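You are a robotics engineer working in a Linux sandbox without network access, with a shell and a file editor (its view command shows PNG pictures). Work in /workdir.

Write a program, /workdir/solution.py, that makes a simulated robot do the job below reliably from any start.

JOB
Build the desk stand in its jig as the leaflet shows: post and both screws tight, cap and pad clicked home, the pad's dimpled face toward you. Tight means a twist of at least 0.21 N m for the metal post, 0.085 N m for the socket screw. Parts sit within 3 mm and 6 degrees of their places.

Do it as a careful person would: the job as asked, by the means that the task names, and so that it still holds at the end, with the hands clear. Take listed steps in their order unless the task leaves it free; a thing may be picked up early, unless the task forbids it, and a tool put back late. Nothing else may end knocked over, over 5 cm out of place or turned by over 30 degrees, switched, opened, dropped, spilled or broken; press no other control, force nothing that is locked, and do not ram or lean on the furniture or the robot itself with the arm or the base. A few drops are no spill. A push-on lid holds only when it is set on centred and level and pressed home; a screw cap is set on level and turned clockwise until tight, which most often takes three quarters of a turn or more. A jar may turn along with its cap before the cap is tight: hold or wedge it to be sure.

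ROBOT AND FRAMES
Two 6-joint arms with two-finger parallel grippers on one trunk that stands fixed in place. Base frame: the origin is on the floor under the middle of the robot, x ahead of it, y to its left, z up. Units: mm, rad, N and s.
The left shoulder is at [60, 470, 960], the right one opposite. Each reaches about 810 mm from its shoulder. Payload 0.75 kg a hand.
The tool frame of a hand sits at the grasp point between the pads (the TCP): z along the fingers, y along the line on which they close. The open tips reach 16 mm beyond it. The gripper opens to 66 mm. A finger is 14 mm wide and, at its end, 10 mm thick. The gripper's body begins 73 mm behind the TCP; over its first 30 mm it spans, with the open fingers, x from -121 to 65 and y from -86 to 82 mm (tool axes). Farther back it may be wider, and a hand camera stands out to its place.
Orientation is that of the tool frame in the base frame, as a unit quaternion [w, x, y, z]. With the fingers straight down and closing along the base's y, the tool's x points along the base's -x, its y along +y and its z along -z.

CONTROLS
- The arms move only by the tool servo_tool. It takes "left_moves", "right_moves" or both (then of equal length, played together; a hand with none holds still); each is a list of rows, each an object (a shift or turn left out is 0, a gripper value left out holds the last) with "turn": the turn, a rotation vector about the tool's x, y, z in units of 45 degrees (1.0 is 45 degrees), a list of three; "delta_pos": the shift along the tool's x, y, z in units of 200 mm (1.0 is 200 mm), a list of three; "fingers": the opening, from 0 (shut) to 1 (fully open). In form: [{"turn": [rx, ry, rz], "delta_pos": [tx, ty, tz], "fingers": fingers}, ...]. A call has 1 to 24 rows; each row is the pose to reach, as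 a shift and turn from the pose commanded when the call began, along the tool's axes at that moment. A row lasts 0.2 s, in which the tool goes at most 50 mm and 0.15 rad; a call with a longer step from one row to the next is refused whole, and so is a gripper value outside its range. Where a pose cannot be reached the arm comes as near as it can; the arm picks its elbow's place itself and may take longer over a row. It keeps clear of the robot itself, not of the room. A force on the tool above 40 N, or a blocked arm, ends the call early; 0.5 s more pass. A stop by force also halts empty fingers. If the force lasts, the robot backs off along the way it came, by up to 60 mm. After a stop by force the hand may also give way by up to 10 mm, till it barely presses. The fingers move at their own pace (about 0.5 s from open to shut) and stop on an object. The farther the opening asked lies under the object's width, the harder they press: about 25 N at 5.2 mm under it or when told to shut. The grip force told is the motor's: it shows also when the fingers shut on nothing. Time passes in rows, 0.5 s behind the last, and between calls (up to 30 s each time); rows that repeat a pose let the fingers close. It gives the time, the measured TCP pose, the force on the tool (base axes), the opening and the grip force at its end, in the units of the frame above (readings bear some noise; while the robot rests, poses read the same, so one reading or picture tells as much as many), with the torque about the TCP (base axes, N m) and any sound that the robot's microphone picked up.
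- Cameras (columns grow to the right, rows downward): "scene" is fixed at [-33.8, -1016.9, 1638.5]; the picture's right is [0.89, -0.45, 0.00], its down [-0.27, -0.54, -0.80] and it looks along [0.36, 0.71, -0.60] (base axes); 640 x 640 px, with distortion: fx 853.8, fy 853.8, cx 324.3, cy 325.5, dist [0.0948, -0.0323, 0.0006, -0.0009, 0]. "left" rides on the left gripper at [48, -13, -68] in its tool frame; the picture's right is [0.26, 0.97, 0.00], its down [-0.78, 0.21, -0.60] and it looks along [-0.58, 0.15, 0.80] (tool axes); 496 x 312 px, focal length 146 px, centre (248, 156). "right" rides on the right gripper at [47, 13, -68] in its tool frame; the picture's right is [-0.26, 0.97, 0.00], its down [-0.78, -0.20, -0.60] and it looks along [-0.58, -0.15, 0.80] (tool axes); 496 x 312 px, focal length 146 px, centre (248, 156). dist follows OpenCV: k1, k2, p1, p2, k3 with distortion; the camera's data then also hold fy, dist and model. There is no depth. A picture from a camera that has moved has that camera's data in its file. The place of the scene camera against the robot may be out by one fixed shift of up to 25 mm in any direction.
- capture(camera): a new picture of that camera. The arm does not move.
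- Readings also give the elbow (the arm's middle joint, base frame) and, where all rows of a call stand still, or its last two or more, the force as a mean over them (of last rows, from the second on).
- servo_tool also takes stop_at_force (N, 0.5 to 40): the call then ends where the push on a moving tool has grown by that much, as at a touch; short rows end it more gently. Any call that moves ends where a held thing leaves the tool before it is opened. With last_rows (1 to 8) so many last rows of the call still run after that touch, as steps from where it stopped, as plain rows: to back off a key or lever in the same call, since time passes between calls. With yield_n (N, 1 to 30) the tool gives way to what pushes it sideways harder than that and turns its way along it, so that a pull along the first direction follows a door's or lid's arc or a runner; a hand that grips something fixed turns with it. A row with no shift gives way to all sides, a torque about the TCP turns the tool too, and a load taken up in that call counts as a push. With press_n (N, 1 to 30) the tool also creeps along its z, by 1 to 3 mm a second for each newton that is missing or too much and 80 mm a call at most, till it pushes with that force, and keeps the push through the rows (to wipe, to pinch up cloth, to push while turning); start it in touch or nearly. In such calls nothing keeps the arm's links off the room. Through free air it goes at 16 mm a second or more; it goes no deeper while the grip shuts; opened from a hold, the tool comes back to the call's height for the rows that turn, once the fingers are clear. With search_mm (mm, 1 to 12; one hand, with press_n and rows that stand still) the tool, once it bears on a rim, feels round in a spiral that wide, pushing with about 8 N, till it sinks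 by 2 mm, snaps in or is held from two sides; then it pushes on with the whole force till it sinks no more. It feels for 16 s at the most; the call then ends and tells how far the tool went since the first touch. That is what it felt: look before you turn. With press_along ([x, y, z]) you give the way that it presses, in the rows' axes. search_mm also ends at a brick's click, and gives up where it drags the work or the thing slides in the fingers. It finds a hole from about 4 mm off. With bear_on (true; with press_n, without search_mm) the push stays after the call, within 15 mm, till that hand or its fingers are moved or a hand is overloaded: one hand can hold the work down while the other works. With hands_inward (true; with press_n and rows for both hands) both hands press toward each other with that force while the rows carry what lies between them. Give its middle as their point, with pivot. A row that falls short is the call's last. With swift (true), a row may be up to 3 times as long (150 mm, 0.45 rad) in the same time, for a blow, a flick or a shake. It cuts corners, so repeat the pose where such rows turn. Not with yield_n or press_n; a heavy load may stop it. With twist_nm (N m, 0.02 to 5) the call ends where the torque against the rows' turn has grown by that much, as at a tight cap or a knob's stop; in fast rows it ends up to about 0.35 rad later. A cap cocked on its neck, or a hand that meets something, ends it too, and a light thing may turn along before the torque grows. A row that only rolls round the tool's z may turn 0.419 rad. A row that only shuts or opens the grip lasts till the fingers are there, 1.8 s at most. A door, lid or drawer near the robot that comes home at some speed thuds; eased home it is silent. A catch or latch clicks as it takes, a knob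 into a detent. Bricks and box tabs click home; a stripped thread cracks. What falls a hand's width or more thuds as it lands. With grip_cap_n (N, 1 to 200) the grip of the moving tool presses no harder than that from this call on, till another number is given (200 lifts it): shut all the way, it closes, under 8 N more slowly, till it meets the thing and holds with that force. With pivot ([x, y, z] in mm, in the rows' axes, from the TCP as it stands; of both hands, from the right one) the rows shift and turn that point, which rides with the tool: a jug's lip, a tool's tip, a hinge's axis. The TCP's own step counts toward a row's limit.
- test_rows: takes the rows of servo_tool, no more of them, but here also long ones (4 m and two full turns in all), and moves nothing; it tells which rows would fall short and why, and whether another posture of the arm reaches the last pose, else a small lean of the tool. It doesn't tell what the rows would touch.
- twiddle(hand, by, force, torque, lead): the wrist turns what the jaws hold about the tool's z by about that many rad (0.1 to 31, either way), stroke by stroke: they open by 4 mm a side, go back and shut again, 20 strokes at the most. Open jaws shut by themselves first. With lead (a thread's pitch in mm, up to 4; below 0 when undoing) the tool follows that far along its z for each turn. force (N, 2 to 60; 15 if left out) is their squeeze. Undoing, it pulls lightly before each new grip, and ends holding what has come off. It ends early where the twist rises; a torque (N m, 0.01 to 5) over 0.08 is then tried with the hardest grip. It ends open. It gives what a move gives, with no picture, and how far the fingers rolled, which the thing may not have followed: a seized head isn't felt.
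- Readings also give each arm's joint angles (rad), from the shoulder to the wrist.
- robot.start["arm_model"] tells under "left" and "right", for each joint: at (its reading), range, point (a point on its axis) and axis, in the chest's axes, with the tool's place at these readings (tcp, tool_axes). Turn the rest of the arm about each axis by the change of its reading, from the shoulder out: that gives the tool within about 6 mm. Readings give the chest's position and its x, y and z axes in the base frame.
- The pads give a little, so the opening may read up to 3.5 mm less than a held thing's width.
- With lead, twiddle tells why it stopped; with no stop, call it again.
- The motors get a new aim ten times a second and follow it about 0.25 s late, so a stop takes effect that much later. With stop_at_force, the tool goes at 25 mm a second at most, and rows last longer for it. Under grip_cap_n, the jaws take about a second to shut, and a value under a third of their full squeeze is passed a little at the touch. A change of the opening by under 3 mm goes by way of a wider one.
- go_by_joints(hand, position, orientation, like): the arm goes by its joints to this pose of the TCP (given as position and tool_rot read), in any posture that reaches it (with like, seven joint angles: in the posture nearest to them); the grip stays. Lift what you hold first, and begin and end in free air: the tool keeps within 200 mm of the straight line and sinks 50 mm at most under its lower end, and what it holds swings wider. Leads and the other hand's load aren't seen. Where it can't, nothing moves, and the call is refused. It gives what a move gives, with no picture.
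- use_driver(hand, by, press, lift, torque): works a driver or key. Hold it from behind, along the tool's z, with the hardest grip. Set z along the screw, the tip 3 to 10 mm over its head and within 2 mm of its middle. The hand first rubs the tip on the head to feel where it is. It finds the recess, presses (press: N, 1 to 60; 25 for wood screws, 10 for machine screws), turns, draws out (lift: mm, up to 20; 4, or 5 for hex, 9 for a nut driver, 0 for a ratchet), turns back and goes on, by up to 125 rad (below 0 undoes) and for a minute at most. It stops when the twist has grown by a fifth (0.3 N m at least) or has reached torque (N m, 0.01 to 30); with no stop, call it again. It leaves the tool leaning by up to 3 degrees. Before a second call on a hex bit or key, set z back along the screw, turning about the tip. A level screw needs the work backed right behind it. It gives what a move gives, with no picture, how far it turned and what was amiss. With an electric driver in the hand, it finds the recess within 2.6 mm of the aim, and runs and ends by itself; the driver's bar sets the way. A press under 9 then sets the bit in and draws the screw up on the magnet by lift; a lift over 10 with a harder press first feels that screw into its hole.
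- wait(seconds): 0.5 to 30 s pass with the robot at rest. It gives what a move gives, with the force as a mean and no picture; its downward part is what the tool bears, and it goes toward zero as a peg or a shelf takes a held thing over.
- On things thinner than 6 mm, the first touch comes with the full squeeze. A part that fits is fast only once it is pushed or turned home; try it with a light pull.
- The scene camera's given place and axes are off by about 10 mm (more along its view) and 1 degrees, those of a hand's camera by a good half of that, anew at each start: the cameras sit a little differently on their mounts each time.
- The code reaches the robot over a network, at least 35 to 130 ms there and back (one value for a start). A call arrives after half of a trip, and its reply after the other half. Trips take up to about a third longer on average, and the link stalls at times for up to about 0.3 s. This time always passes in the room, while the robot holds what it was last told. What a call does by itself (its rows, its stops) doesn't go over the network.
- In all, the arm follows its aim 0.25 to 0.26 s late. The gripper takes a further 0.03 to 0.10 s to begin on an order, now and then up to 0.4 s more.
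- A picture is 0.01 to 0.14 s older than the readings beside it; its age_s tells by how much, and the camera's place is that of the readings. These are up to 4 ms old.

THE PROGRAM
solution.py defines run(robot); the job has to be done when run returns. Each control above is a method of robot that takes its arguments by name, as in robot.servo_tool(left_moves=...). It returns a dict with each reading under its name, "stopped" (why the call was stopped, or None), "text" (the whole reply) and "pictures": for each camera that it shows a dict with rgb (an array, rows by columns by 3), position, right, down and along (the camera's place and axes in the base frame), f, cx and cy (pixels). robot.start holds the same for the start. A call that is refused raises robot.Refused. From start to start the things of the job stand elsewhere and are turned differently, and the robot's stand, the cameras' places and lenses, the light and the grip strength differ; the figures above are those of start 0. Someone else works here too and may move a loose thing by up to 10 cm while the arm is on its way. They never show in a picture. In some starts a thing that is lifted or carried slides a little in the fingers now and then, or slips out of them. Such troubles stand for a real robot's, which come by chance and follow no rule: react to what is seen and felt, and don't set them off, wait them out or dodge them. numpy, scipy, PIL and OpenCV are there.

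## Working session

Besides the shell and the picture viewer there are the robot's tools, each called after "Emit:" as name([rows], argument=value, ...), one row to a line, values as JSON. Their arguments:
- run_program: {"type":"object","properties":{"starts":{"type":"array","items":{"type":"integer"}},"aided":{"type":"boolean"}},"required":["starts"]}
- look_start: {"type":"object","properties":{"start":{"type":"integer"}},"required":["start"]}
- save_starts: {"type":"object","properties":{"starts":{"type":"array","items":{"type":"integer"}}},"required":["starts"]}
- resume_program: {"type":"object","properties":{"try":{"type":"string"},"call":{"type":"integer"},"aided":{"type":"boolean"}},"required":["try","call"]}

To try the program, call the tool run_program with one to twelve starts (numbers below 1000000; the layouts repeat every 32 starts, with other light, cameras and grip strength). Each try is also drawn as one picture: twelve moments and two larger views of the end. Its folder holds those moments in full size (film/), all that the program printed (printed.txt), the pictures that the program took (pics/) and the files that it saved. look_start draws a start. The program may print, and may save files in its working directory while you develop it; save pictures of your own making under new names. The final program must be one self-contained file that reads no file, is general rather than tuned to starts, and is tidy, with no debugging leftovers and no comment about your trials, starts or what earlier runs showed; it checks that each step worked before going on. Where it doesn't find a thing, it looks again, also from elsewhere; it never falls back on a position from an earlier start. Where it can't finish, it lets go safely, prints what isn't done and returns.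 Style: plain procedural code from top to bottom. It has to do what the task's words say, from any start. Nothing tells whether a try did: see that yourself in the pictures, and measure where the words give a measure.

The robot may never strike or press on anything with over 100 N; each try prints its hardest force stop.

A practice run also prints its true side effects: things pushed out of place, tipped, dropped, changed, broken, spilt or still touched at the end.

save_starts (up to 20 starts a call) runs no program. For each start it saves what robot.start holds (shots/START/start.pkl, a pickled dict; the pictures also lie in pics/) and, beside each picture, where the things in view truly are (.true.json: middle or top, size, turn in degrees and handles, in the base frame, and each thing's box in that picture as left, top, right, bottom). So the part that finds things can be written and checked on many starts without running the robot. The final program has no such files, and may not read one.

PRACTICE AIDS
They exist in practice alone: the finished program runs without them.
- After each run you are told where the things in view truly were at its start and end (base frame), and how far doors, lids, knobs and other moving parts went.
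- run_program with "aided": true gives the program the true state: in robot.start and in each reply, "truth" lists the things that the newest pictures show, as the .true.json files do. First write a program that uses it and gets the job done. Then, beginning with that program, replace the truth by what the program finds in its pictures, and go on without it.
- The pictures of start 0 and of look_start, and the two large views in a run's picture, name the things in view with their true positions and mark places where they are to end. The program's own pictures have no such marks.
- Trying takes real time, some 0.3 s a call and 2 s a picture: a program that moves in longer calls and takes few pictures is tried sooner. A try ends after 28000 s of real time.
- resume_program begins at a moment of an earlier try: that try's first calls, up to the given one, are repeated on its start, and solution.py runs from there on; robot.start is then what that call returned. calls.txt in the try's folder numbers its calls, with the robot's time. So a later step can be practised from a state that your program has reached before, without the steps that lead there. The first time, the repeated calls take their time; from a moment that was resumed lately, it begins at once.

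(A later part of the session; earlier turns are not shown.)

```bash
cd /workdir && cat src/p1_geometry* src/p2_filter*
```

```text
"""Builds the desk stand of the leaflet in its jig.

The hand cameras are matched against edge models of the parts. One Kalman filter holds the
errors of both arms and the pose of every thing, so a held part and its seat are always
known against each other. Lengths are in mm, angles in rad, poses are 4 x 4 matrices.
"""
import functools
import itertools

import cv2
import numpy as np
from scipy.spatial.transform import Rotation

# ---------------------------------------------------------------- poses

DEG = np.pi / 180
UP = np.array([0., 0., 1.])
DOWN = np.diag([-1., 1., -1.])
FREE = 1e4


def frame(R=np.eye(3), p=(0, 0, 0)):
    T = np.eye(4)
    T[:3, :3], T[:3, 3] = R, p
    return T


def rot_y(a):
    c, s = np.cos(a), np.sin(a)
    return np.array([[c, 0, s], [0, 1, 0], [-s, 0, c]])


def rot_z(a):
    c, s = np.cos(a), np.sin(a)
    return np.array([[c, -s, 0], [s, c, 0], [0, 0, 1]])


def at(x=0., y=0., z=0., yaw=0.):
    return frame(rot_z(yaw), (x, y, z))


def yaw_of(T):
    return np.arctan2(T[1, 0], T[0, 0])


def wrap(a):
    return (a + np.pi) % (2 * np.pi) - np.pi


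def invert(T):
    return frame(T[:3, :3].T, -T[:3, 3] @ T[:3, :3])


def apply(T, points):
    return points @ T[:3, :3].T + T[:3, 3]


def from_twist(d):
    return frame(Rotation.from_rotvec(d[3:]).as_matrix(), d[:3])


def to_twist(T):
    return np.r_[T[:3, 3], Rotation.from_matrix(T[:3, :3]).as_rotvec()]


def adjoint(T):
    A = np.zeros((6, 6))
    A[:3, :3] = A[3:, 3:] = T[:3, :3]
    A[:3, 3:] = np.cross(T[:3, 3], T[:3, :3].T).T
    return A


def spread(side, height, lean, turn):
    """Standard deviations of a pose: mm sideways, mm upward, degrees of lean and of turn."""
    return np.array([side, side, height, lean * DEG, lean * DEG, turn * DEG])


# ---------------------------------------------------------------- the robot

HANDS = ('left', 'right')
OTHER = {'left': 'right', 'right': 'left'}
SIDE = {'left': -1, 'right': 1}
SHOULDER = {'left': np.array([60., 470., 960.]), 'right': np.array([60., -470., 960.])}
UPPER_ARM, FOREARM, WRIST = np.array([59.55, 0., 299.95]), 300., 199.8
JOINT_LOW = np.array([-2.9, -1.7, 0.3, -2.9, 0.15, -2.9])
JOINT_HIGH = np.array([2.9, 1.17, 3.0, 2.9, 2.1, 2.9])
OPENING = 66.
MOUNT = {hand: frame(Rotation.from_matrix([[-.2560 * s, -.7750, -.5778], [.9667, -.2053 * s, -.1530 * s],
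                                           [0, -.5977, .8017]]).as_matrix(), (48, 12.9 * s, -67.6))
         for hand, s in SIDE.items()}
# A finger in tool axes, y counted outward from its gripping face: the hulls of its two halves, its clear edges.
FINGER_BLADE = np.array([[7.3, .2, 16.8], [.4, .1, 16.6], [-2.4, .7, 11.6], [9.7, 3.4, 13.9], [18.2, 21.2, -27.4],
                         [-23, 6.3, -46.4], [22, 7.4, -55], [-26, 7, -64], [22, 7, -62]])
FINGER_ROOT = np.array([[18.2, 21.2, -27.4], [20, 31, -36], [22, 41, -48], [22, 45, -60], [22, 7.4, -55], [0, 9, -62]])
FINGER_EDGES = np.array([[[7.3, .25, 16.77], [.43, .15, 16.55], [3, 1, 8]],
                         [[-2.37, .68, 11.63], [-22.96, 6.29, -46.42], [0, 2, 0]],
                         [[9.67, 3.39, 13.85], [18.15, 21.2, -27.43], [10, 4, -15]],
                         [[5.63, 3.61, -13.82], [10.53, 6.2, -39.86], [14, 5, -25]],
                         [[21.98, 7.41, -55.19], [.26, 9.52, -54.76], [10, 8, -62]],
                         [[13.7, 6.67, -45.32], [20.88, 7.58, -53.01], [22, 6, -42]]])


def chain(hand, q):
    """The tool's pose at joint angles q, each joint's axis and a point on it, and the links' directions."""
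    s, shoulder = SIDE[hand], SHOULDER[hand]
    R1 = rot_z(s * q[0]) @ rot_y(q[1])
    R3 = R1 @ rot_y(q[2]) @ rot_z(s * q[3])
    R5 = R3 @ rot_y(q[4]) @ rot_z(s * q[5])
    elbow = shoulder + R1 @ UPPER_ARM
    wrist = elbow + FOREARM * R3[:, 2]
    axes = np.array([s * UP, R1[:, 1], R1[:, 1], s * R3[:, 2], R3[:, 1], s * R5[:, 2]])
    points = np.array([shoulder, shoulder, elbow, wrist, wrist, wrist])
    links = np.array([(elbow - shoulder) / FOREARM, R3[:, 2], R5[:, 2], R5[:, 0]])
    return frame(R5, wrist + WRIST * R5[:, 2]), axes, points, links


def joints_for(hand, T):
    s, R = SIDE[hand], T[:3, :3]
    w = T[:3, 3] - WRIST * R[:, 2] - SHOULDER[hand]
    upper, crook = np.linalg.norm(UPPER_ARM), np.arctan2(UPPER_ARM[0], UPPER_ARM[2])
    bend = np.arccos(np.clip((w @ w - upper ** 2 - FOREARM ** 2) / (2 * upper * FOREARM), -1, 1))
    waist = np.arctan2(w[1], w[0])
    lean = np.arctan2(np.hypot(w[0], w[1]), w[2]) - np.arctan2(FOREARM * np.sin(bend), upper + FOREARM * np.cos(bend))
    M = (rot_z(waist) @ rot_y(lean + bend)).T @ R
    return np.array([s * waist, lean - crook, bend + crook, s * np.arctan2(M[1, 2], M[0, 2]),
                     np.arccos(np.clip(M[2, 2], -1, 1)), s * np.arctan2(M[2, 1], -M[2, 0])])


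def stretch(hand, T):
    return np.linalg.norm(T[:3, 3] - WRIST * T[:3, 2] - SHOULDER[hand])


# ---------------------------------------------------------------- the things

TABLE = 750.
DISC, BLOCK = 0, 1


def disc(x, y, z0, z1, radius, hole=0., rims=2):
    """A round solid. Both of its rims show as edges, or the upper one, or none."""
    return DISC, x, y, z0, z1, radius, hole, 0., rims


def block(x, y, z0, z1, length, width, yaw=0., rims=2):
    return BLOCK, x, y, z0, z1, length / 2, width / 2, yaw * DEG, rims


def tower(x, length, top):
    return [block(x, 0, 8, top, length, 33.6)] + [block(x, y, top, top + 5.5, length, 4.5) for y in (-14.55, 14.55)]


BOARD_POSTS = -107.5 + 43 * np.arange(6)
SHAPES = {
    'jig': [block(68, 0, 0, 8, 263, 122)] + tower(136.5, 28, 142) + tower(175.5, 20, 158.5)
    + [block(48.6 * np.cos(a * DEG), 48.6 * np.sin(a * DEG), 8, 12, 5.5, 24, a) for a in (45, 135, 225, 315)]
    + [block(x, -52.3, 8, 13, 6, 11) for x in (-9.4, 9.4)] + [block(0, -61, 8, 12, 30, 6, rims=0)]
    + [disc(x, y, 8, 12, 5.5, rims=0) for x in (-54, 190) for y in (-52, 52)],
    'tray': [block(0, 0, 0, 6, 165, 70, rims=1)] + [s for x in (-47.5, 47.5) for s in (disc(x, 0, 6, 16, 13), disc(x, 0, 16, 21, 6.5))],
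    'board': [block(0, -1, 0, 6, 250, 60, rims=1)] + [disc(x, 0, 6, 16, 7.5) for x in BOARD_POSTS[:4]]
    + [disc(x, 0, 16, 21, 5.3) for x in BOARD_POSTS[:2]] + [disc(x, 0, 6, 17, 8.2, 3.7) for x in BOARD_POSTS[4:]],
    'rack': [block(0, -35, 0, 6, 180, 125, rims=1), block(-4, -65, 6, 23, 132, 54, rims=0)]
    + [block(x, 0, 6, 48, 12, 30, rims=0) for x in (-33, 33)],
    'foot': [disc(0, 0, 0, 3.5, 45), block(0, -50, 0, 3.5, 12, 14), disc(0, 0, 3.5, 34.5, 7.8), disc(0, 0, 34.5, 52, 3.6)],
    'weight': [disc(0, 0, 0, 6, 28, 8.3)],
    'dome': [disc(0, 0, 0, 4, 45), disc(0, 0, 4, 14, 38, rims=0), disc(0, 0, 14, 24, 26, rims=0),
             disc(0, 0, 24, 33, 19.5, 7.9)],
    'post': [disc(0, 0, 0, 81, 16), disc(0, 0, 81, 111, 10.6)],
    'sleeve': [disc(0, 0, 0, 80, 20, 17.2)],
    'collar': [disc(0, 0, 0, 19, 21, 11.9), block(30, 0, 0, 12, 30, 17.4), disc(50, 0, 0, 12, 12), disc(50, 0, 12, 30.5, 5.1, 3.2)],
    'cap': [disc(0, 0, 0, 11, 19.6), disc(0, 0, 11, 15, 12, rims=0)],
    'nylon': [disc(0, 0, 0, 2, 12, 5.8)],
    'arm': [disc(0, 0, 0, 13.3, 12, 6), block(40, 0, 0, 13.3, 66, 17.5), block(80.3, 0, 0, 13.3, 17.4, 24), disc(89, 0, 0, 13.3, 12),
            disc(89, 0, 13.3, 32, 5.1, 3.2)],
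    'cup': [disc(0, 0, 0, 5.4, 11, 3.2)],
    'screw': [disc(0, 0, 0, 12, 3), disc(0, 0, 12, 18, 4.8, 2.7)],
    'holder': [disc(0, 0, 0, 13.3, 12, 6), block(15, 0, 0, 13.3, 14, 17.5), block(34, 0, 0, 3, 24, 24), block(34, 0, 3, 32, 24, 17.5)],
    'pad': [block(0, 0, 19, 123, 86, 8), block(0, 0, 0, 19, 12, 4)],
}
# The leaning leaflet and the wall behind it, from the leaflet's lower edge.
BACKDROP = [block(0, 100 + 16 * k, -5, 30 * (k + 1), 426, 200) for k in range(9)] + [block(0, 245, -5, 600, 1600, 100)]
PLATFORM = [block(0, 0, 0, 880, 344, 2000)]
FORKS = {'arm': np.array([136.5, 0, 141.5]), 'holder': np.array([175.5, 0, 157.5])}
FIXTURES = ('jig', 'tray', 'board', 'rack')
SCREWS, CLICKED = ('screw1', 'screw2'), ('cap', 'pad')
ROUND = ('weight', 'dome', 'post', 'sleeve', 'cap', 'nylon', 'cup', 'screw')
# How the parts lie that can fall over, with their middle over the origin.
LYING = {'post': frame(rot_y(90 * DEG), (-55.5, 0, 16)), 'sleeve': frame(rot_y(90 * DEG), (-40, 0, 20)),
         'screw': frame(rot_y(78 * DEG), (-8.8, 0, 2.5))}


def kind_of(name):
    return name.rstrip('12')


def is_lying(T):
    return bool(T[2, 2] < .7)


def edge_points(solids, eye, step):
    """Points and directions along the edges that the solids show to an eye."""
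    points, ways, owners = [], [], []

    def line(a, b, owner):
        a, b = np.array(a, float), np.array(b, float)
        length = np.linalg.norm(b - a)
        n = int(length / step + .5)
        if n:
            points.append(a + np.outer((np.arange(n) + .5) / n, b - a))
            ways.append(np.tile((b - a) / length, (n, 1)))
            owners.append(np.full(n, owner))

    for owner, (form, x, y, z0, z1, a, b, yaw, rims) in enumerate(solids):
        levels = (z1, z0)[:rims]
        if rims and form == DISC:
            for r in (a, b) if b else (a,):
                t = np.linspace(0, 2 * np.pi, max(12, int(2 * np.pi * r / step)), endpoint=False)
                for z in levels:
                    points.append(np.c_[x + r * np.cos(t), y + r * np.sin(t), np.full(len(t), z)])
                    ways.append(np.c_[-np.sin(t), np.cos(t), 0 * t])
                    owners.append(np.full(len(t), owner))
            away = np.hypot(eye[0] - x, eye[1] - y)
            for s in (-1, 1) if away > 1.05 * a else ():
                t = np.arctan2(eye[1] - y, eye[0] - x) + s * np.arccos(a / away)
                foot = x + a * np.cos(t), y + a * np.sin(t)
                line((*foot, z0), (*foot, z1), owner)
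        elif rims:
            corners = np.array([[a, b], [-a, b], [-a, -b], [a, -b]]) @ rot_z(yaw)[:2, :2].T + [x, y]
            for i in range(4):
                line((*corners[i], z0), (*corners[i], z1), owner)
                for z in levels:
                    line((*corners[i], z), (*corners[i - 1], z), owner)
    points, ways, owners = np.vstack(points), np.vstack(ways), np.concatenate(owners)
    tops = np.array([s[4] for s in solids])[owners]
    keep = np.ones(len(points), bool)
    for k, solid in enumerate(solids):
        keep &= (owners == k) | (tops > solid[4] + .3) | (clearance([solid], points) > .05)
    return points[keep], ways[keep]


def outline_of(solids, step=4.):
    """Points along all rims of the solids."""
    return edge_points([solid[:8] + (2,) for solid in solids], FREE * UP, step)[0]


def clearance(solids, points):
    """How far each point lies outside the solids (below zero: inside)."""
    nearest = np.full(points.shape[:-1], FREE)
    for form, x, y, z0, z1, a, b, yaw, _ in solids:
        p = points[..., :2] - [x, y]
        if form == DISC:
            r = np.hypot(p[..., 0], p[..., 1])
            side = np.maximum(r - a, b - r) if b else r - a
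        else:
            side = (abs(p @ rot_z(yaw)[:2, :2]) - [a, b]).max(-1)
        nearest = np.minimum(nearest, np.maximum(side, np.maximum(z0 - points[..., 2], points[..., 2] - z1)))
    return nearest


def hidden(solids, points, eye, grow):
    """Which points the solids, grown a little, hide from an eye."""
    out = np.zeros(len(points), bool)
    sight = eye - points + 1e-9
    for form, x, y, z0, z1, a, b, yaw, _ in solids:
        u, v = (z0 - grow - points[:, 2]) / sight[:, 2], (z1 + grow - points[:, 2]) / sight[:, 2]
        enter, leave = np.maximum(np.minimum(u, v), 0), np.minimum(np.maximum(u, v), 1)
        p, d = points[:, :2] - [x, y], sight[:, :2]
        if form == DISC:
            dd, pd = (d * d).sum(1), (p * d).sum(1)
            half = np.sqrt(np.maximum(pd * pd - dd * ((p * p).sum(1) - (a + grow) ** 2), 0))
            enter, leave = np.maximum(enter, (-pd - half) / dd), np.minimum(leave, (half - pd) / dd)
            hit = leave > enter
            if b:
                hit &= np.maximum(np.hypot(*(p + d * enter[:, None]).T), np.hypot(*(p + d * leave[:, None]).T)) > b - grow
        else:
            R, size = rot_z(yaw)[:2, :2], np.array([a, b]) + grow
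            u, v = (-size - p @ R) / (d @ R), (size - p @ R) / (d @ R)
            hit = np.minimum(leave, np.maximum(u, v).min(1)) > np.maximum(enter, np.minimum(u, v).max(1))
        out |= hit
    return out


def extent(solids):
    """The middle and the radius of a ball round the solids."""
    ends = np.array([[x + sx * reach, y + sy * reach, z] for form, x, y, z0, z1, a, b, _, _ in solids
                     for reach in [np.hypot(a, b) if form == BLOCK else a]
                     for sx, sy in ((1, 0), (-1, 0), (0, 1), (0, -1)) for z in (z0, z1)])
    middle = (ends.min(0) + ends.max(0)) / 2
    return middle, np.linalg.norm(ends - middle, axis=1).max()


BALL = {kind: extent(solids) for kind, solids in SHAPES.items()}
OUTLINE = {kind: outline_of(solids, max(4., BALL[kind][1] / 12)) for kind, solids in SHAPES.items()}


def middle_of(name, pose):
    return apply(pose, BALL[kind_of(name)][0])


def top_of(name, pose):
    return apply(pose, OUTLINE[kind_of(name)])[:, 2].max()


def levelled(name, pose):
    """The pose nearest to a given one in which a part stands or lies level."""
    if not is_lying(pose) or kind_of(name) not in LYING:
        return at(*pose[:3, 3], yaw_of(pose))
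    lie = LYING[kind_of(name)]
    level = at(yaw=np.arctan2(pose[1, 2], pose[0, 2])) @ lie
    return at(*middle_of(name, pose) - middle_of(name, level)) @ level


# ---------------------------------------------------------------- what is known, and how well

NAMES = ('jig', 'tray', 'board', 'rack', 'foot', 'weight1', 'weight2', 'dome', 'post', 'sleeve', 'collar', 'cap',
         'nylon1', 'nylon2', 'arm', 'cup1', 'cup2', 'screw1', 'screw2', 'holder', 'pad')
# The errors of an arm: joint offsets, play in the joints, sag (joint, link that loads it), the camera's seat.
SAG = ((1, 0), (1, 1), (1, 2), (2, 1), (2, 2), (3, 2), (4, 2), (3, 3), (4, 3), (5, 3))
PLAY, DRIFT = .17 * DEG, .1 * DEG
ARM_SPREAD = np.r_[np.array([1.2, 1.2, 1.2, 2, 2, 2]) * DEG, [PLAY] * 6,
                   np.array([.6, .7, .4, .6, .5, 1.2, 1.2, .4, .4, .4]) * DEG, spread(5, 6.5, .5, .5)]
ARM_SIZE = len(ARM_SPREAD)
SLOT = {hand: i * ARM_SIZE + np.arange(ARM_SIZE) for i, hand in enumerate(HANDS)}
SLOT.update({name: 2 * ARM_SIZE + 6 * i + np.arange(6) for i, name in enumerate(NAMES)})
SIZE = 2 * ARM_SIZE + 6 * len(NAMES)

READING = spread(.07, .07, .05, .05)

state = {}
things = {}


def begin(robot):
    things.clear()
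    state.clear()
    state.update(robot=robot, random=np.random.default_rng(0), built=[], done=[], command=dict.fromkeys(HANDS), mount={},
                 sounds='', lost={}, dropped=None, trim={hand: np.zeros(3) for hand in HANDS},
                 errors={hand: np.zeros(ARM_SIZE) for hand in HANDS}, joints={hand: np.zeros(6) for hand in HANDS},
                 cov=np.diag(np.r_[ARM_SPREAD, ARM_SPREAD, np.zeros(6 * len(NAMES))] ** 2))
    take_reply(robot.start)
    for hand in HANDS:
        tool = camera_reading(robot.start['pictures'][hand]) @ invert(MOUNT[hand])
        state['mount'][hand] = frame(p=-apply(invert(tool), np.array(robot.start[hand + '_position']))) @ MOUNT[hand]


def camera_reading(picture):
    axes = np.array([picture['right'], picture['down'], picture['along']]).T
    return frame(Rotation.from_matrix(axes).as_matrix(), picture['position'])


def joints_at(hand, T, rough, deviation):
    """Joint angles that agree best with a pose reading and with rough angles."""
    q = rough
    for _ in range(2):
        F, axes, points, _ = chain(hand, q)
        J = np.c_[np.cross(axes, T[:3, 3] - points), axes].T / READING[:, None]
        miss = np.r_[T[:3, 3] - F[:3, 3], Rotation.from_matrix(T[:3, :3] @ F[:3, :3].T).as_rotvec()] / READING
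        q = q + np.linalg.solve(J.T @ J + np.eye(6) / deviation ** 2, J.T @ miss + (rough - q) / deviation ** 2)
    return q


def take_reply(reply):
    state['reply'] = reply
    for hand in HANDS:
        T = frame(Rotation.from_quat(np.roll(reply[hand + '_tool_rot'], -1)).as_matrix(), reply[hand + '_position'])
        set_joints(hand, joints_at(hand, T, np.delete(reply[hand + '_joint angles'], 2), .04 * DEG))
    return reply


def gap_of(hand):
    return state['reply'][hand + '_finger_gap']


def set_joints(hand, q):
    """Notes new joint readings. The play of each joint that moved is unknown again, and its offset drifts."""
    moved = abs(q - state['joints'][hand])
    kept = np.exp(-.25 * (moved / PLAY) ** 2)
    offsets, slots, cov = SLOT[hand][:6], SLOT[hand][6:12], state['cov']
    cov[offsets, offsets] += DRIFT ** 2 * np.minimum(moved + moved.mean(), 1)
    cov[slots] *= kept[:, None]
    cov[:, slots] *= kept
    cov[slots, slots] += PLAY ** 2 * (1 - kept ** 2)
    state['errors'][hand][6:12] *= kept
    state['joints'][hand] = q


def error_basis(hand, q):
    _, axes, _, links = chain(hand, q)
    moments = axes @ np.cross(UP, links).T
    basis = np.c_[np.eye(6), np.eye(6), np.zeros((6, len(SAG)))]
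    for k, (joint, link) in enumerate(SAG):
        basis[joint, 12 + k] = moments[joint, link]
    return basis


def locate(name):
    """The true pose of a hand, a thing or the room (None), and how it hangs on the filter's state."""
    J = np.zeros((6, SIZE))
    if name is None:
        return np.eye(4), J
    if name in HANDS:
        q = state['joints'][name]
        basis = error_basis(name, q)
        T, axes, points, _ = chain(name, q + basis @ state['errors'][name][:-6])
        J[:, SLOT[name][:-6]] = np.c_[np.cross(points, axes), axes].T @ basis
        return T, J
    T, J = locate(things[name]['on'])
    T = T @ things[name]['pose']
    J[:, SLOT[name]] = adjoint(T)
    return T, J


def pose_of(name):
    return pose_of(things[name]['on']) @ things[name]['pose'] if name in things else locate(name)[0]


def camera_seat(hand):
    d = state['errors'][hand][-6:]
    return frame(from_twist(d)[:3, :3] @ MOUNT[hand][:3, :3], MOUNT[hand][:3, 3] + d[:3])


def locate_camera(hand):
    T, J = locate(hand)
    seat = camera_seat(hand)
    J[:, SLOT[hand][-6:]] = adjoint(T @ frame(p=seat[:3, 3]))
    return T @ seat, J


def correct(J, information, twist):
    """Kalman step for a measured twist that hangs on the state by J."""
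    PJ = state['cov'] @ J.T
    gain = PJ @ np.linalg.solve(np.eye(6) + information @ J @ PJ, information)
    change, cov = gain @ twist, state['cov'] - gain @ PJ.T
    state['cov'] = (cov + cov.T) / 2
    for hand in HANDS:
        state['errors'][hand] += change[SLOT[hand]]
    for name, thing in things.items():
        thing['pose'] = thing['pose'] @ from_twist(change[SLOT[name]])


def loosen(name, deviations, axes=np.eye(4)):
    """Adds doubt to a thing's pose, given in axes that are placed in the thing's own frame."""
    A = adjoint(axes)
    state['cov'][np.ix_(SLOT[name], SLOT[name])] += A @ np.diag(deviations ** 2) @ A.T


def shift_doubt(name, pose, side, turn, height=.1):
    """The covariance of a loose thing that may have shifted and turned on the ground."""
    A = adjoint(frame(pose[:3, :3].T, BALL[kind_of(name)][0]))
    return A @ np.diag(spread(side, height, height, turn * (is_lying(pose) or kind_of(name) not in ROUND)) ** 2) @ A.T


def loosen_on_ground(name, side, turn, height=.1):
    state['cov'][np.ix_(SLOT[name], SLOT[name])] += shift_doubt(name, pose_of(name), side, turn, height)


def put(name, on, pose, deviations):
    """Starts a thing afresh at a pose on another one."""
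    things[name] = {'on': on, 'pose': pose}
    state['cov'][SLOT[name]] = 0
    state['cov'][:, SLOT[name]] = 0
    loosen(name, deviations)


def put_loose(name, pose, height=.1):
    put(name, None, pose, np.zeros(6))
    loosen_on_ground(name, 3, 6, height)


def hand_over(name, on):
    """From now on the thing rides on another one, or on a hand, or on the room."""
    (T, J), (base, base_J) = locate(name), locate(on)
    A = np.eye(SIZE)
    A[SLOT[name]] = adjoint(invert(T)) @ (J - base_J)
    state['cov'] = A @ state['cov'] @ A.T
    things[name] = {'on': on, 'pose': invert(base) @ T}


def pin(name, spot, base, place, deviations):
    """Tells the filter that a spot of a thing lies at a place of its base, within the deviations."""
    (T, J), (B, base_J) = locate(name), locate(base)
    T, B = T @ spot, B @ place
    correct(adjoint(invert(B)) @ (J - base_J), np.diag(deviations ** -2.), -to_twist(invert(B) @ T))
```

```bash
cd /workdir && cat src/p3_sight*
```

```text
# ---------------------------------------------------------------- seeing

def project(view, points):
    """Pixels of points given in the camera's frame."""
    return view['f'] * points[..., :2] / np.maximum(points[..., 2:], 1) + view['centre']


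def sample(image, pixels, way=cv2.INTER_LINEAR):
    pixels = pixels.astype(np.float32)
    return cv2.remap(image, pixels[..., 0], pixels[..., 1], way, borderMode=cv2.BORDER_REPLICATE)


def finger_points(points, side, gap):
    return (points + [0, gap / 2, 0]) * [1, side, 1]


def view_from(hand, picture):
    """A picture made ready for matching: its gradients, its thin edges and the pixels free of the fingers."""
    view = {'hand': hand, 'rgb': picture['rgb'], 'gap': gap_of(hand), 'f': picture['f'],
            'centre': np.array([picture['cx'], picture['cy']]) - .5,
            'joints': joints_at(hand, camera_reading(picture) @ invert(state['mount'][hand]), state['joints'][hand], .07 * DEG)}
    smooth = cv2.GaussianBlur(255 * (picture['rgb'].astype(np.float32) / 255) ** .8, (0, 0), .7)
    gx, gy = cv2.Sobel(smooth, -1, 1, 0) / 8, cv2.Sobel(smooth, -1, 0, 1) / 8
    view['gradient'] = [(100 * g).astype(np.int16) for g in (gx, gy)]
    double = np.dstack([(gx * gx - gy * gy).mean(2), 2 * (gx * gy).mean(2)])
    strength, angle = np.hypot(double[..., 0], double[..., 1]) ** .5, np.arctan2(double[..., 1], double[..., 0]) / 2
    grid, step = np.dstack(np.mgrid[:angle.shape[0], :angle.shape[1]][::-1]), np.dstack([np.cos(angle), np.sin(angle)])
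    ridge = (strength > 2) & (strength >= sample(strength, grid + step)) & (strength >= sample(strength, grid - step))
    covered = np.zeros(angle.shape, np.uint8)
    for side in (-1, 1):
        for half in (FINGER_BLADE, FINGER_ROOT):
            hull = project(view, apply(invert(camera_seat(hand)), finger_points(half, side, view['gap'])))
            cv2.fillConvexPoly(covered, cv2.convexHull(hull.round().astype(np.int32)), 1)
    view['free'] = cv2.dilate(covered, np.ones((5, 5))) == 0
    view['edges'] = (double * (view['free'] * ridge / (strength * (strength + 8) + 1e-6))[..., None]).astype(np.float32)
    return view


def snapshot(hand):
    view = view_from(hand, state['robot'].capture(camera=hand)['pictures'][hand])
    set_joints(hand, view['joints'])
    return view


def finger_outline(view, seat):
    """Pixels along the clear edges of the open fingers, their outward normals, and which are the long ones."""
    pixels, normals, long = [], [], []
    for side in (-1, 1):
        near = side == SIDE[view['hand']]
        for k, edge in enumerate(FINGER_EDGES):
            if near and k == 3:
                continue
            a, b, inner = apply(invert(seat), finger_points(edge, side, view['gap']))
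            share = (.25 if near else .6) if k == 4 else 1
            line = project(view, a + np.outer(np.linspace(0, share, 16 if k else 4), b - a))
            normal = (line[-1] - line[0])[::-1] * [-1, 1] / np.linalg.norm(line[-1] - line[0])
            pixels.append(line)
            normals += [normal * np.sign(normal @ (line[0] - project(view, inner)))] * len(line)
            long += [k < 3] * len(line)
    return np.vstack(pixels), np.array(normals), np.array(long)


def seat_camera(view):
    """Finds how the camera sits on its hand from the outline of the fingers."""
    hand = view['hand']
    grey = cv2.GaussianBlur(view['rgb'].astype(np.float32).mean(2), (0, 0), .6)
    flat = cv2.GaussianBlur(np.clip(grey, 30, 90), (0, 0), 2)
    place = frame(p=MOUNT[hand][:3, 3])

    def outline(d):
        return finger_outline(view, place @ from_twist(d) @ invert(place) @ MOUNT[hand])

    def contrast(d):
        pixels, normals, long = outline(d)
        return (sample(flat, (pixels + 4 * normals)[None, long]) - sample(flat, (pixels - 4 * normals)[None, long])).mean()

    d = np.zeros(6)
    for step, n in ((4, 3), (2, 1), (1, 1)):
        d = max((d + np.r_[shift * step, 0, 0, 0] for shift in np.mgrid[-n:n + 1, -n:n + 1, -n:n + 1].reshape(3, -1).T), key=contrast)
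    prior = np.diag(ARM_SPREAD[-6:] ** -2.)
    for reach in (7, 5, 4, 3, 3, 2, 2):
        pixels, normals, _ = outline(d)
        steps = np.arange(-reach - 1, reach + 1.01, .25)
        profile = sample(grey, pixels[:, None] + steps[:, None] * normals[:, None])
        rise, steps = profile[:, 4:] - profile[:, :-4], steps[2:-2]
        merit = rise * (sample(grey, pixels[:, None] + (steps[:, None] - 3) * normals[:, None]) < 80)
        best = merit.argmax(1)
        peak = np.maximum(rise - rise[np.arange(len(best)), best, None] / 2, 0) * (abs(steps - steps[best, None]) < 2.1)
        offset = (peak * steps).sum(1) / (peak.sum(1) + 1e-9)
        inside = ((pixels > 5) & (pixels < np.array(grey.shape[::-1]) - 6)).all(1)
        weight = inside * (merit.max(1) > 12) / (1 + (3 * offset / reach) ** 2) ** 2
        H = np.array([((outline(d + 1e-4 * e)[0] - pixels) * normals).sum(1) / 1e-4 for e in np.eye(6)]).T
        information = H.T @ (H * weight[:, None])
        d = d + np.linalg.solve(information + prior, H.T @ (weight * offset) - prior @ d)
    state['errors'][hand][-6:] = d
    state['cov'][np.ix_(SLOT[hand][-6:], SLOT[hand][-6:])] = (
        np.linalg.inv(information + prior) + np.diag(spread(.3, .4, .1, .1) ** 2))


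def visible_edges(view, camera, name, pose, margin=2.):
    """The edge points of a thing that the view shows: points, their directions and their weights."""
    solids, (middle, radius) = SHAPES[kind_of(name)], BALL[kind_of(name)]
    seen = invert(camera) @ pose
    eye = invert(seen)[:3, 3]
    distance = np.linalg.norm(eye - middle)
    step = max(1.2, distance / 75, radius / 40)
    points, ways = edge_points(solids, eye, step)
    ahead = apply(seen, points)
    pixels = project(view, ahead)
    keep = (ahead[:, 2] > 20) & ((pixels > 4) & (pixels < np.array(view['free'].shape[::-1]) - 5)).all(1)
    keep[keep] = view['free'][tuple(pixels[keep].round().astype(int).T[::-1])]
    keep[keep] = ~hidden(solids, points[keep], eye, -.15)
    for other in things:
        if other != name and keep.any():
            into = invert(pose_of(other)) @ pose
            other_middle, other_radius = BALL[kind_of(other)]
            way = apply(invert(into), other_middle) - eye
            along = np.clip(way @ (middle - eye) / distance ** 2, 0, 1)
            if np.linalg.norm(way - along * (middle - eye)) < other_radius + radius:
                grow = margin if {things[other]['on'], things.get(name, {}).get('on')} & set(HANDS) else -.15
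                keep[keep] = ~hidden(SHAPES[kind_of(other)], apply(into, points[keep]), apply(into, eye), grow)
    points, ways = points[keep], ways[keep]
    length = np.linalg.norm(project(view, apply(seen, points + step * ways)) - pixels[keep], axis=1)
    return points, ways, np.minimum(length / 1.8, 1)


def edge_layout(view, seen, points, ways):
    """Pixels and normals of edge points, and how the pixels move with a twist of the thing."""
    ahead = apply(seen, points)
    pixels = project(view, ahead)
    lens = np.zeros((len(points), 2, 3))
    lens[:, 0, 0] = lens[:, 1, 1] = 1
    lens[:, :, 2] = -ahead[:, :2] / ahead[:, 2:]
    lens = (lens * view['f'] / ahead[:, 2, None, None]) @ seen[:3, :3]
    along = np.einsum('nij,nj->ni', lens, ways)
    normals = along[:, ::-1] * [-1, 1] / (np.linalg.norm(along, axis=1, keepdims=True) + 1e-9)
    return pixels, normals, np.concatenate([lens, np.cross(points[:, None], lens)], axis=2)


def doubled(normals):
    return np.stack([normals[..., 0] ** 2 - normals[..., 1] ** 2, 2 * normals[..., 0] * normals[..., 1]], axis=-1)


def widened(edges, blur):
    edges = cv2.GaussianBlur(edges, (0, 0), blur) * (2.5 * blur)
    return edges / np.maximum(1, np.hypot(edges[..., :1], edges[..., 1:]))


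def edge_offsets(view, pixels, normals, width):
    """How far along its normal the nearest fitting edge lies from each pixel, and how clear it is."""
    steps = np.arange(-np.ceil(5 * width + 2), np.ceil(5 * width + 2) + 1) / 2
    gx, gy = (sample(g, pixels[:, None] + steps[:, None] * normals[:, None], cv2.INTER_CUBIC) / 100 for g in view['gradient'])
    nx, ny = normals[:, 0, None, None], normals[:, 1, None, None]
    along, across = np.sqrt(((gx * nx + gy * ny) ** 2).mean(2)), np.sqrt(((gy * nx - gx * ny) ** 2).mean(2))
    middle = along[:, 1:-1]
    peak = (middle > along[:, :-2]) & (middle >= along[:, 2:]) & (across[:, 1:-1] < .6 * middle) & (middle > 2)
    merit = peak * middle / (middle + 20) * np.exp(-.5 * (steps[1:-1] / (width + .4)) ** 2)
    best, rows = merit.argmax(1), np.arange(len(pixels))
    a, b, c = (along[rows, best + k] for k in range(3))
    return steps[best + 1] + .25 * (a - c) / np.minimum(a - 2 * b + c, -1e-6), peak[rows, best] * b / (b + 8)


def search(view, seen, edges, cov):
    """The twist, within the doubt, that lays the edge points best on the picture's edges."""
    random = state['random']
    points, ways, weights = (e[::len(edges[0]) // 130 + 1] for e in edges)
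    pixels, normals, motion = edge_layout(view, seen, points, ways)
    values, vectors = np.linalg.eigh(cov)
    root = vectors * np.sqrt(np.maximum(values, 0))
    effect = np.einsum('ni,nij->nj', normals, motion) @ root * np.sqrt(weights / weights.sum())[:, None]
    _, sizes, basis = np.linalg.svd(effect, full_matrices=False)
    root, sizes = (root @ basis.T)[:, sizes > .5], sizes[sizes > .5]
    if not len(sizes):
        return np.zeros(6)
    count = int(np.clip(30 * np.prod(np.maximum(sizes, 1)), 200, 3000))
    trials = random.normal(0, 1.3, (count, len(sizes)))
    blur = np.clip(sizes[0] / 4, 1.2, 4)
    for _ in range(4):
        moved = pixels + (motion.reshape(-1, 6) @ root @ trials.T).T.reshape(len(trials), -1, 2)
        fit = (sample(widened(view['edges'], blur), moved) * doubled(normals)).sum(2) @ weights / weights.sum()
        best = trials[np.argsort(.004 * (trials ** 2).sum(1) - fit)[:24]]
        trials = np.vstack([best] + [best + random.normal(0, 1, best.shape) * np.minimum(.7 * blur / sizes, .6) for _ in range(14)])
        blur = max(.9, .65 * blur)
    return root @ best[0]


def contrast_of(view, seen, name):
    """How much a thing's silhouette differs in colour from the ring round it."""
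    mask = np.zeros(view['free'].shape, np.uint8)
    for solid in SHAPES[kind_of(name)]:
        cv2.fillConvexPoly(mask, cv2.convexHull(project(view, apply(seen, outline_of([solid]))).round().astype(np.int32)), 1)
    near, far = (cv2.dilate(mask, np.ones((size, size))) > 0 for size in (5, 11))
    inside, ring = view['rgb'][(mask > 0) & view['free']], view['rgb'][far & ~near & view['free']]
    if min(len(inside), len(ring)) < 8:
        return 0.
    usual = np.median(ring, axis=0)
    inside, ring = (np.clip(5 * abs(colours - usual).max(1) / (usual.max() + 40), 0, 1).mean() for colours in (inside, ring))
    return inside - ring


def match(view, camera, name, pose, cov):
    """Fits a thing's edges to a view. Gives the twist to the fit, its information, its support and its size."""
    edges = visible_edges(view, camera, name, pose)
    if edges[2].sum() < 8:
        return None
    twist = search(view, invert(camera) @ pose, edges, cov)
    points, ways, weights = visible_edges(view, camera, name, pose @ from_twist(twist))
    if weights.sum() < 8:
        return None
    for width in (1.1, .9, .7, .6, .6):
        pixels, normals, motion = edge_layout(view, invert(camera) @ pose @ from_twist(twist), points, ways)
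        offsets, clear = edge_offsets(view, pixels, normals, width)
        H = np.einsum('ni,nij->nj', normals, motion)
        weight = weights * clear / (1 + (offsets / (1.3 * width)) ** 2) ** 2
        information, pull = H.T @ (H * weight[:, None]), H.T @ (weight * (offsets + H @ twist))
        twist = cov @ np.linalg.solve(np.eye(6) + 4 * information @ cov, 4 * pull)
    support = (weights * clear * np.exp(-.5 * (offsets / .8) ** 2)).sum() / weights.sum()
    if name in SCREWS and pose[2, 3] < TABLE + 20:
        support += .5 * contrast_of(view, invert(camera) @ pose @ from_twist(twist), name) - .15
    measured = twist + np.linalg.solve(information + np.diag(spread(100, 100, 200, 200) ** -2.), pull - information @ twist)
    return {'twist': measured, 'fit': twist, 'information': information, 'support': support, 'size': weights.sum()}


def track(view, name, least=.25):
    """Refines a thing's pose, and the arm's errors, by a view. Gives the match, None where it isn't in view."""
    (camera, camera_J), (pose, J) = locate_camera(view['hand']), locate(name)
    middle, radius = BALL[kind_of(name)]
    way = apply(invert(pose), camera[:3, 3]) - middle
    distance = np.linalg.norm(way)
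    if distance > 25 * radius or distance > 450 + radius or apply(invert(camera) @ pose, middle)[2] < -radius:
        return None
    J = adjoint(invert(pose)) @ (J - camera_J)
    # What the edge models themselves are good for: little doubt across the line of sight, more along it.
    slack = np.diag(spread(.15 + distance / 600, .15 + distance / 600, 30 / radius, 20 / radius) ** 2)
    slack[:3, :3] += np.outer(way, way) * ((.006 + .3 / (radius + 8)) * (3 if things[name]['on'] in HANDS else 1)) ** 2
    slack = adjoint(frame(p=middle)) @ slack @ adjoint(frame(p=middle)).T
    found = match(view, camera, name, pose, J @ state['cov'] @ J.T + slack)
    if found and found['support'] > least:
        correct(J, np.linalg.solve(np.eye(6) + found['information'] @ slack, found['information']), found['twist'])
    return found


def support_of(view, name, least=.25):
    found = track(view, name, least) if name in things else None
    return found['support'] if found else 0.


def greys_at(view, name, points):
    """How light a view is at points of a thing; not a number where the fingers or the thing itself hide them."""
    seen = invert(locate_camera(view['hand'])[0]) @ pose_of(name)
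    pixels = project(view, apply(seen, points))[None]
    shown = sample(np.pad(view['free'][1:-1, 1:-1], 1).astype(np.float32), pixels)[0] > .9
    shown &= ~hidden(SHAPES[kind_of(name)], points + .5 * UP, invert(seen)[:3, 3], 0)
    return np.where(shown, sample(view['rgb'], pixels)[0].mean(1), np.nan)


def find_tab(view):
    """Turns the foot to where a view shows its tab, dark between lighter flanks."""
    turns = np.arange(-180, 180, 1.) * DEG
    marks = np.array([(x, y, 3.5) for x in (-3, 3, -9.5, 9.5) for y in (-49, -53)])
    greys = greys_at(view, 'foot', np.vstack([apply(at(yaw=turn), marks) for turn in turns])).reshape(len(turns), -1)
    tab, flank = greys[:, :4].max(1), greys[:, 4:].min(1)
    contrast = np.convolve(np.nan_to_num((flank - tab) / (flank + tab + 20)), np.ones(5) / 5, 'same')
    if contrast.max() > .2 and abs(turns[contrast.argmax()]) > 2.5 * DEG:
        things['foot']['pose'] = things['foot']['pose'] @ at(yaw=turns[contrast.argmax()])
        loosen('foot', spread(0, 0, 0, 1.5))


def is_pale(view, name):
    """Whether the ring of a nylon washer shows light against the dark parts."""
    greys = greys_at(view, name, np.array([apply(at(yaw=turn), np.array([8.8, 0, 2])) for turn in np.arange(0, 360, 10) * DEG]))
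    return (greys > .45 * np.percentile(view['rgb'].mean(2)[view['free']], 90)).sum() > .7 * np.isfinite(greys).sum()


def track_all(view, name):
    """Tracks the fixtures, what is built and one more thing. Gives how well that one shows."""
    for other in (*FIXTURES, *state['built']):
        if other != name:
            support_of(view, other)
    support = support_of(view, name)
    if name == 'foot' and support > .25:
        find_tab(view)
    return support


def look(hand, name):
    return track_all(snapshot(hand), name)
```

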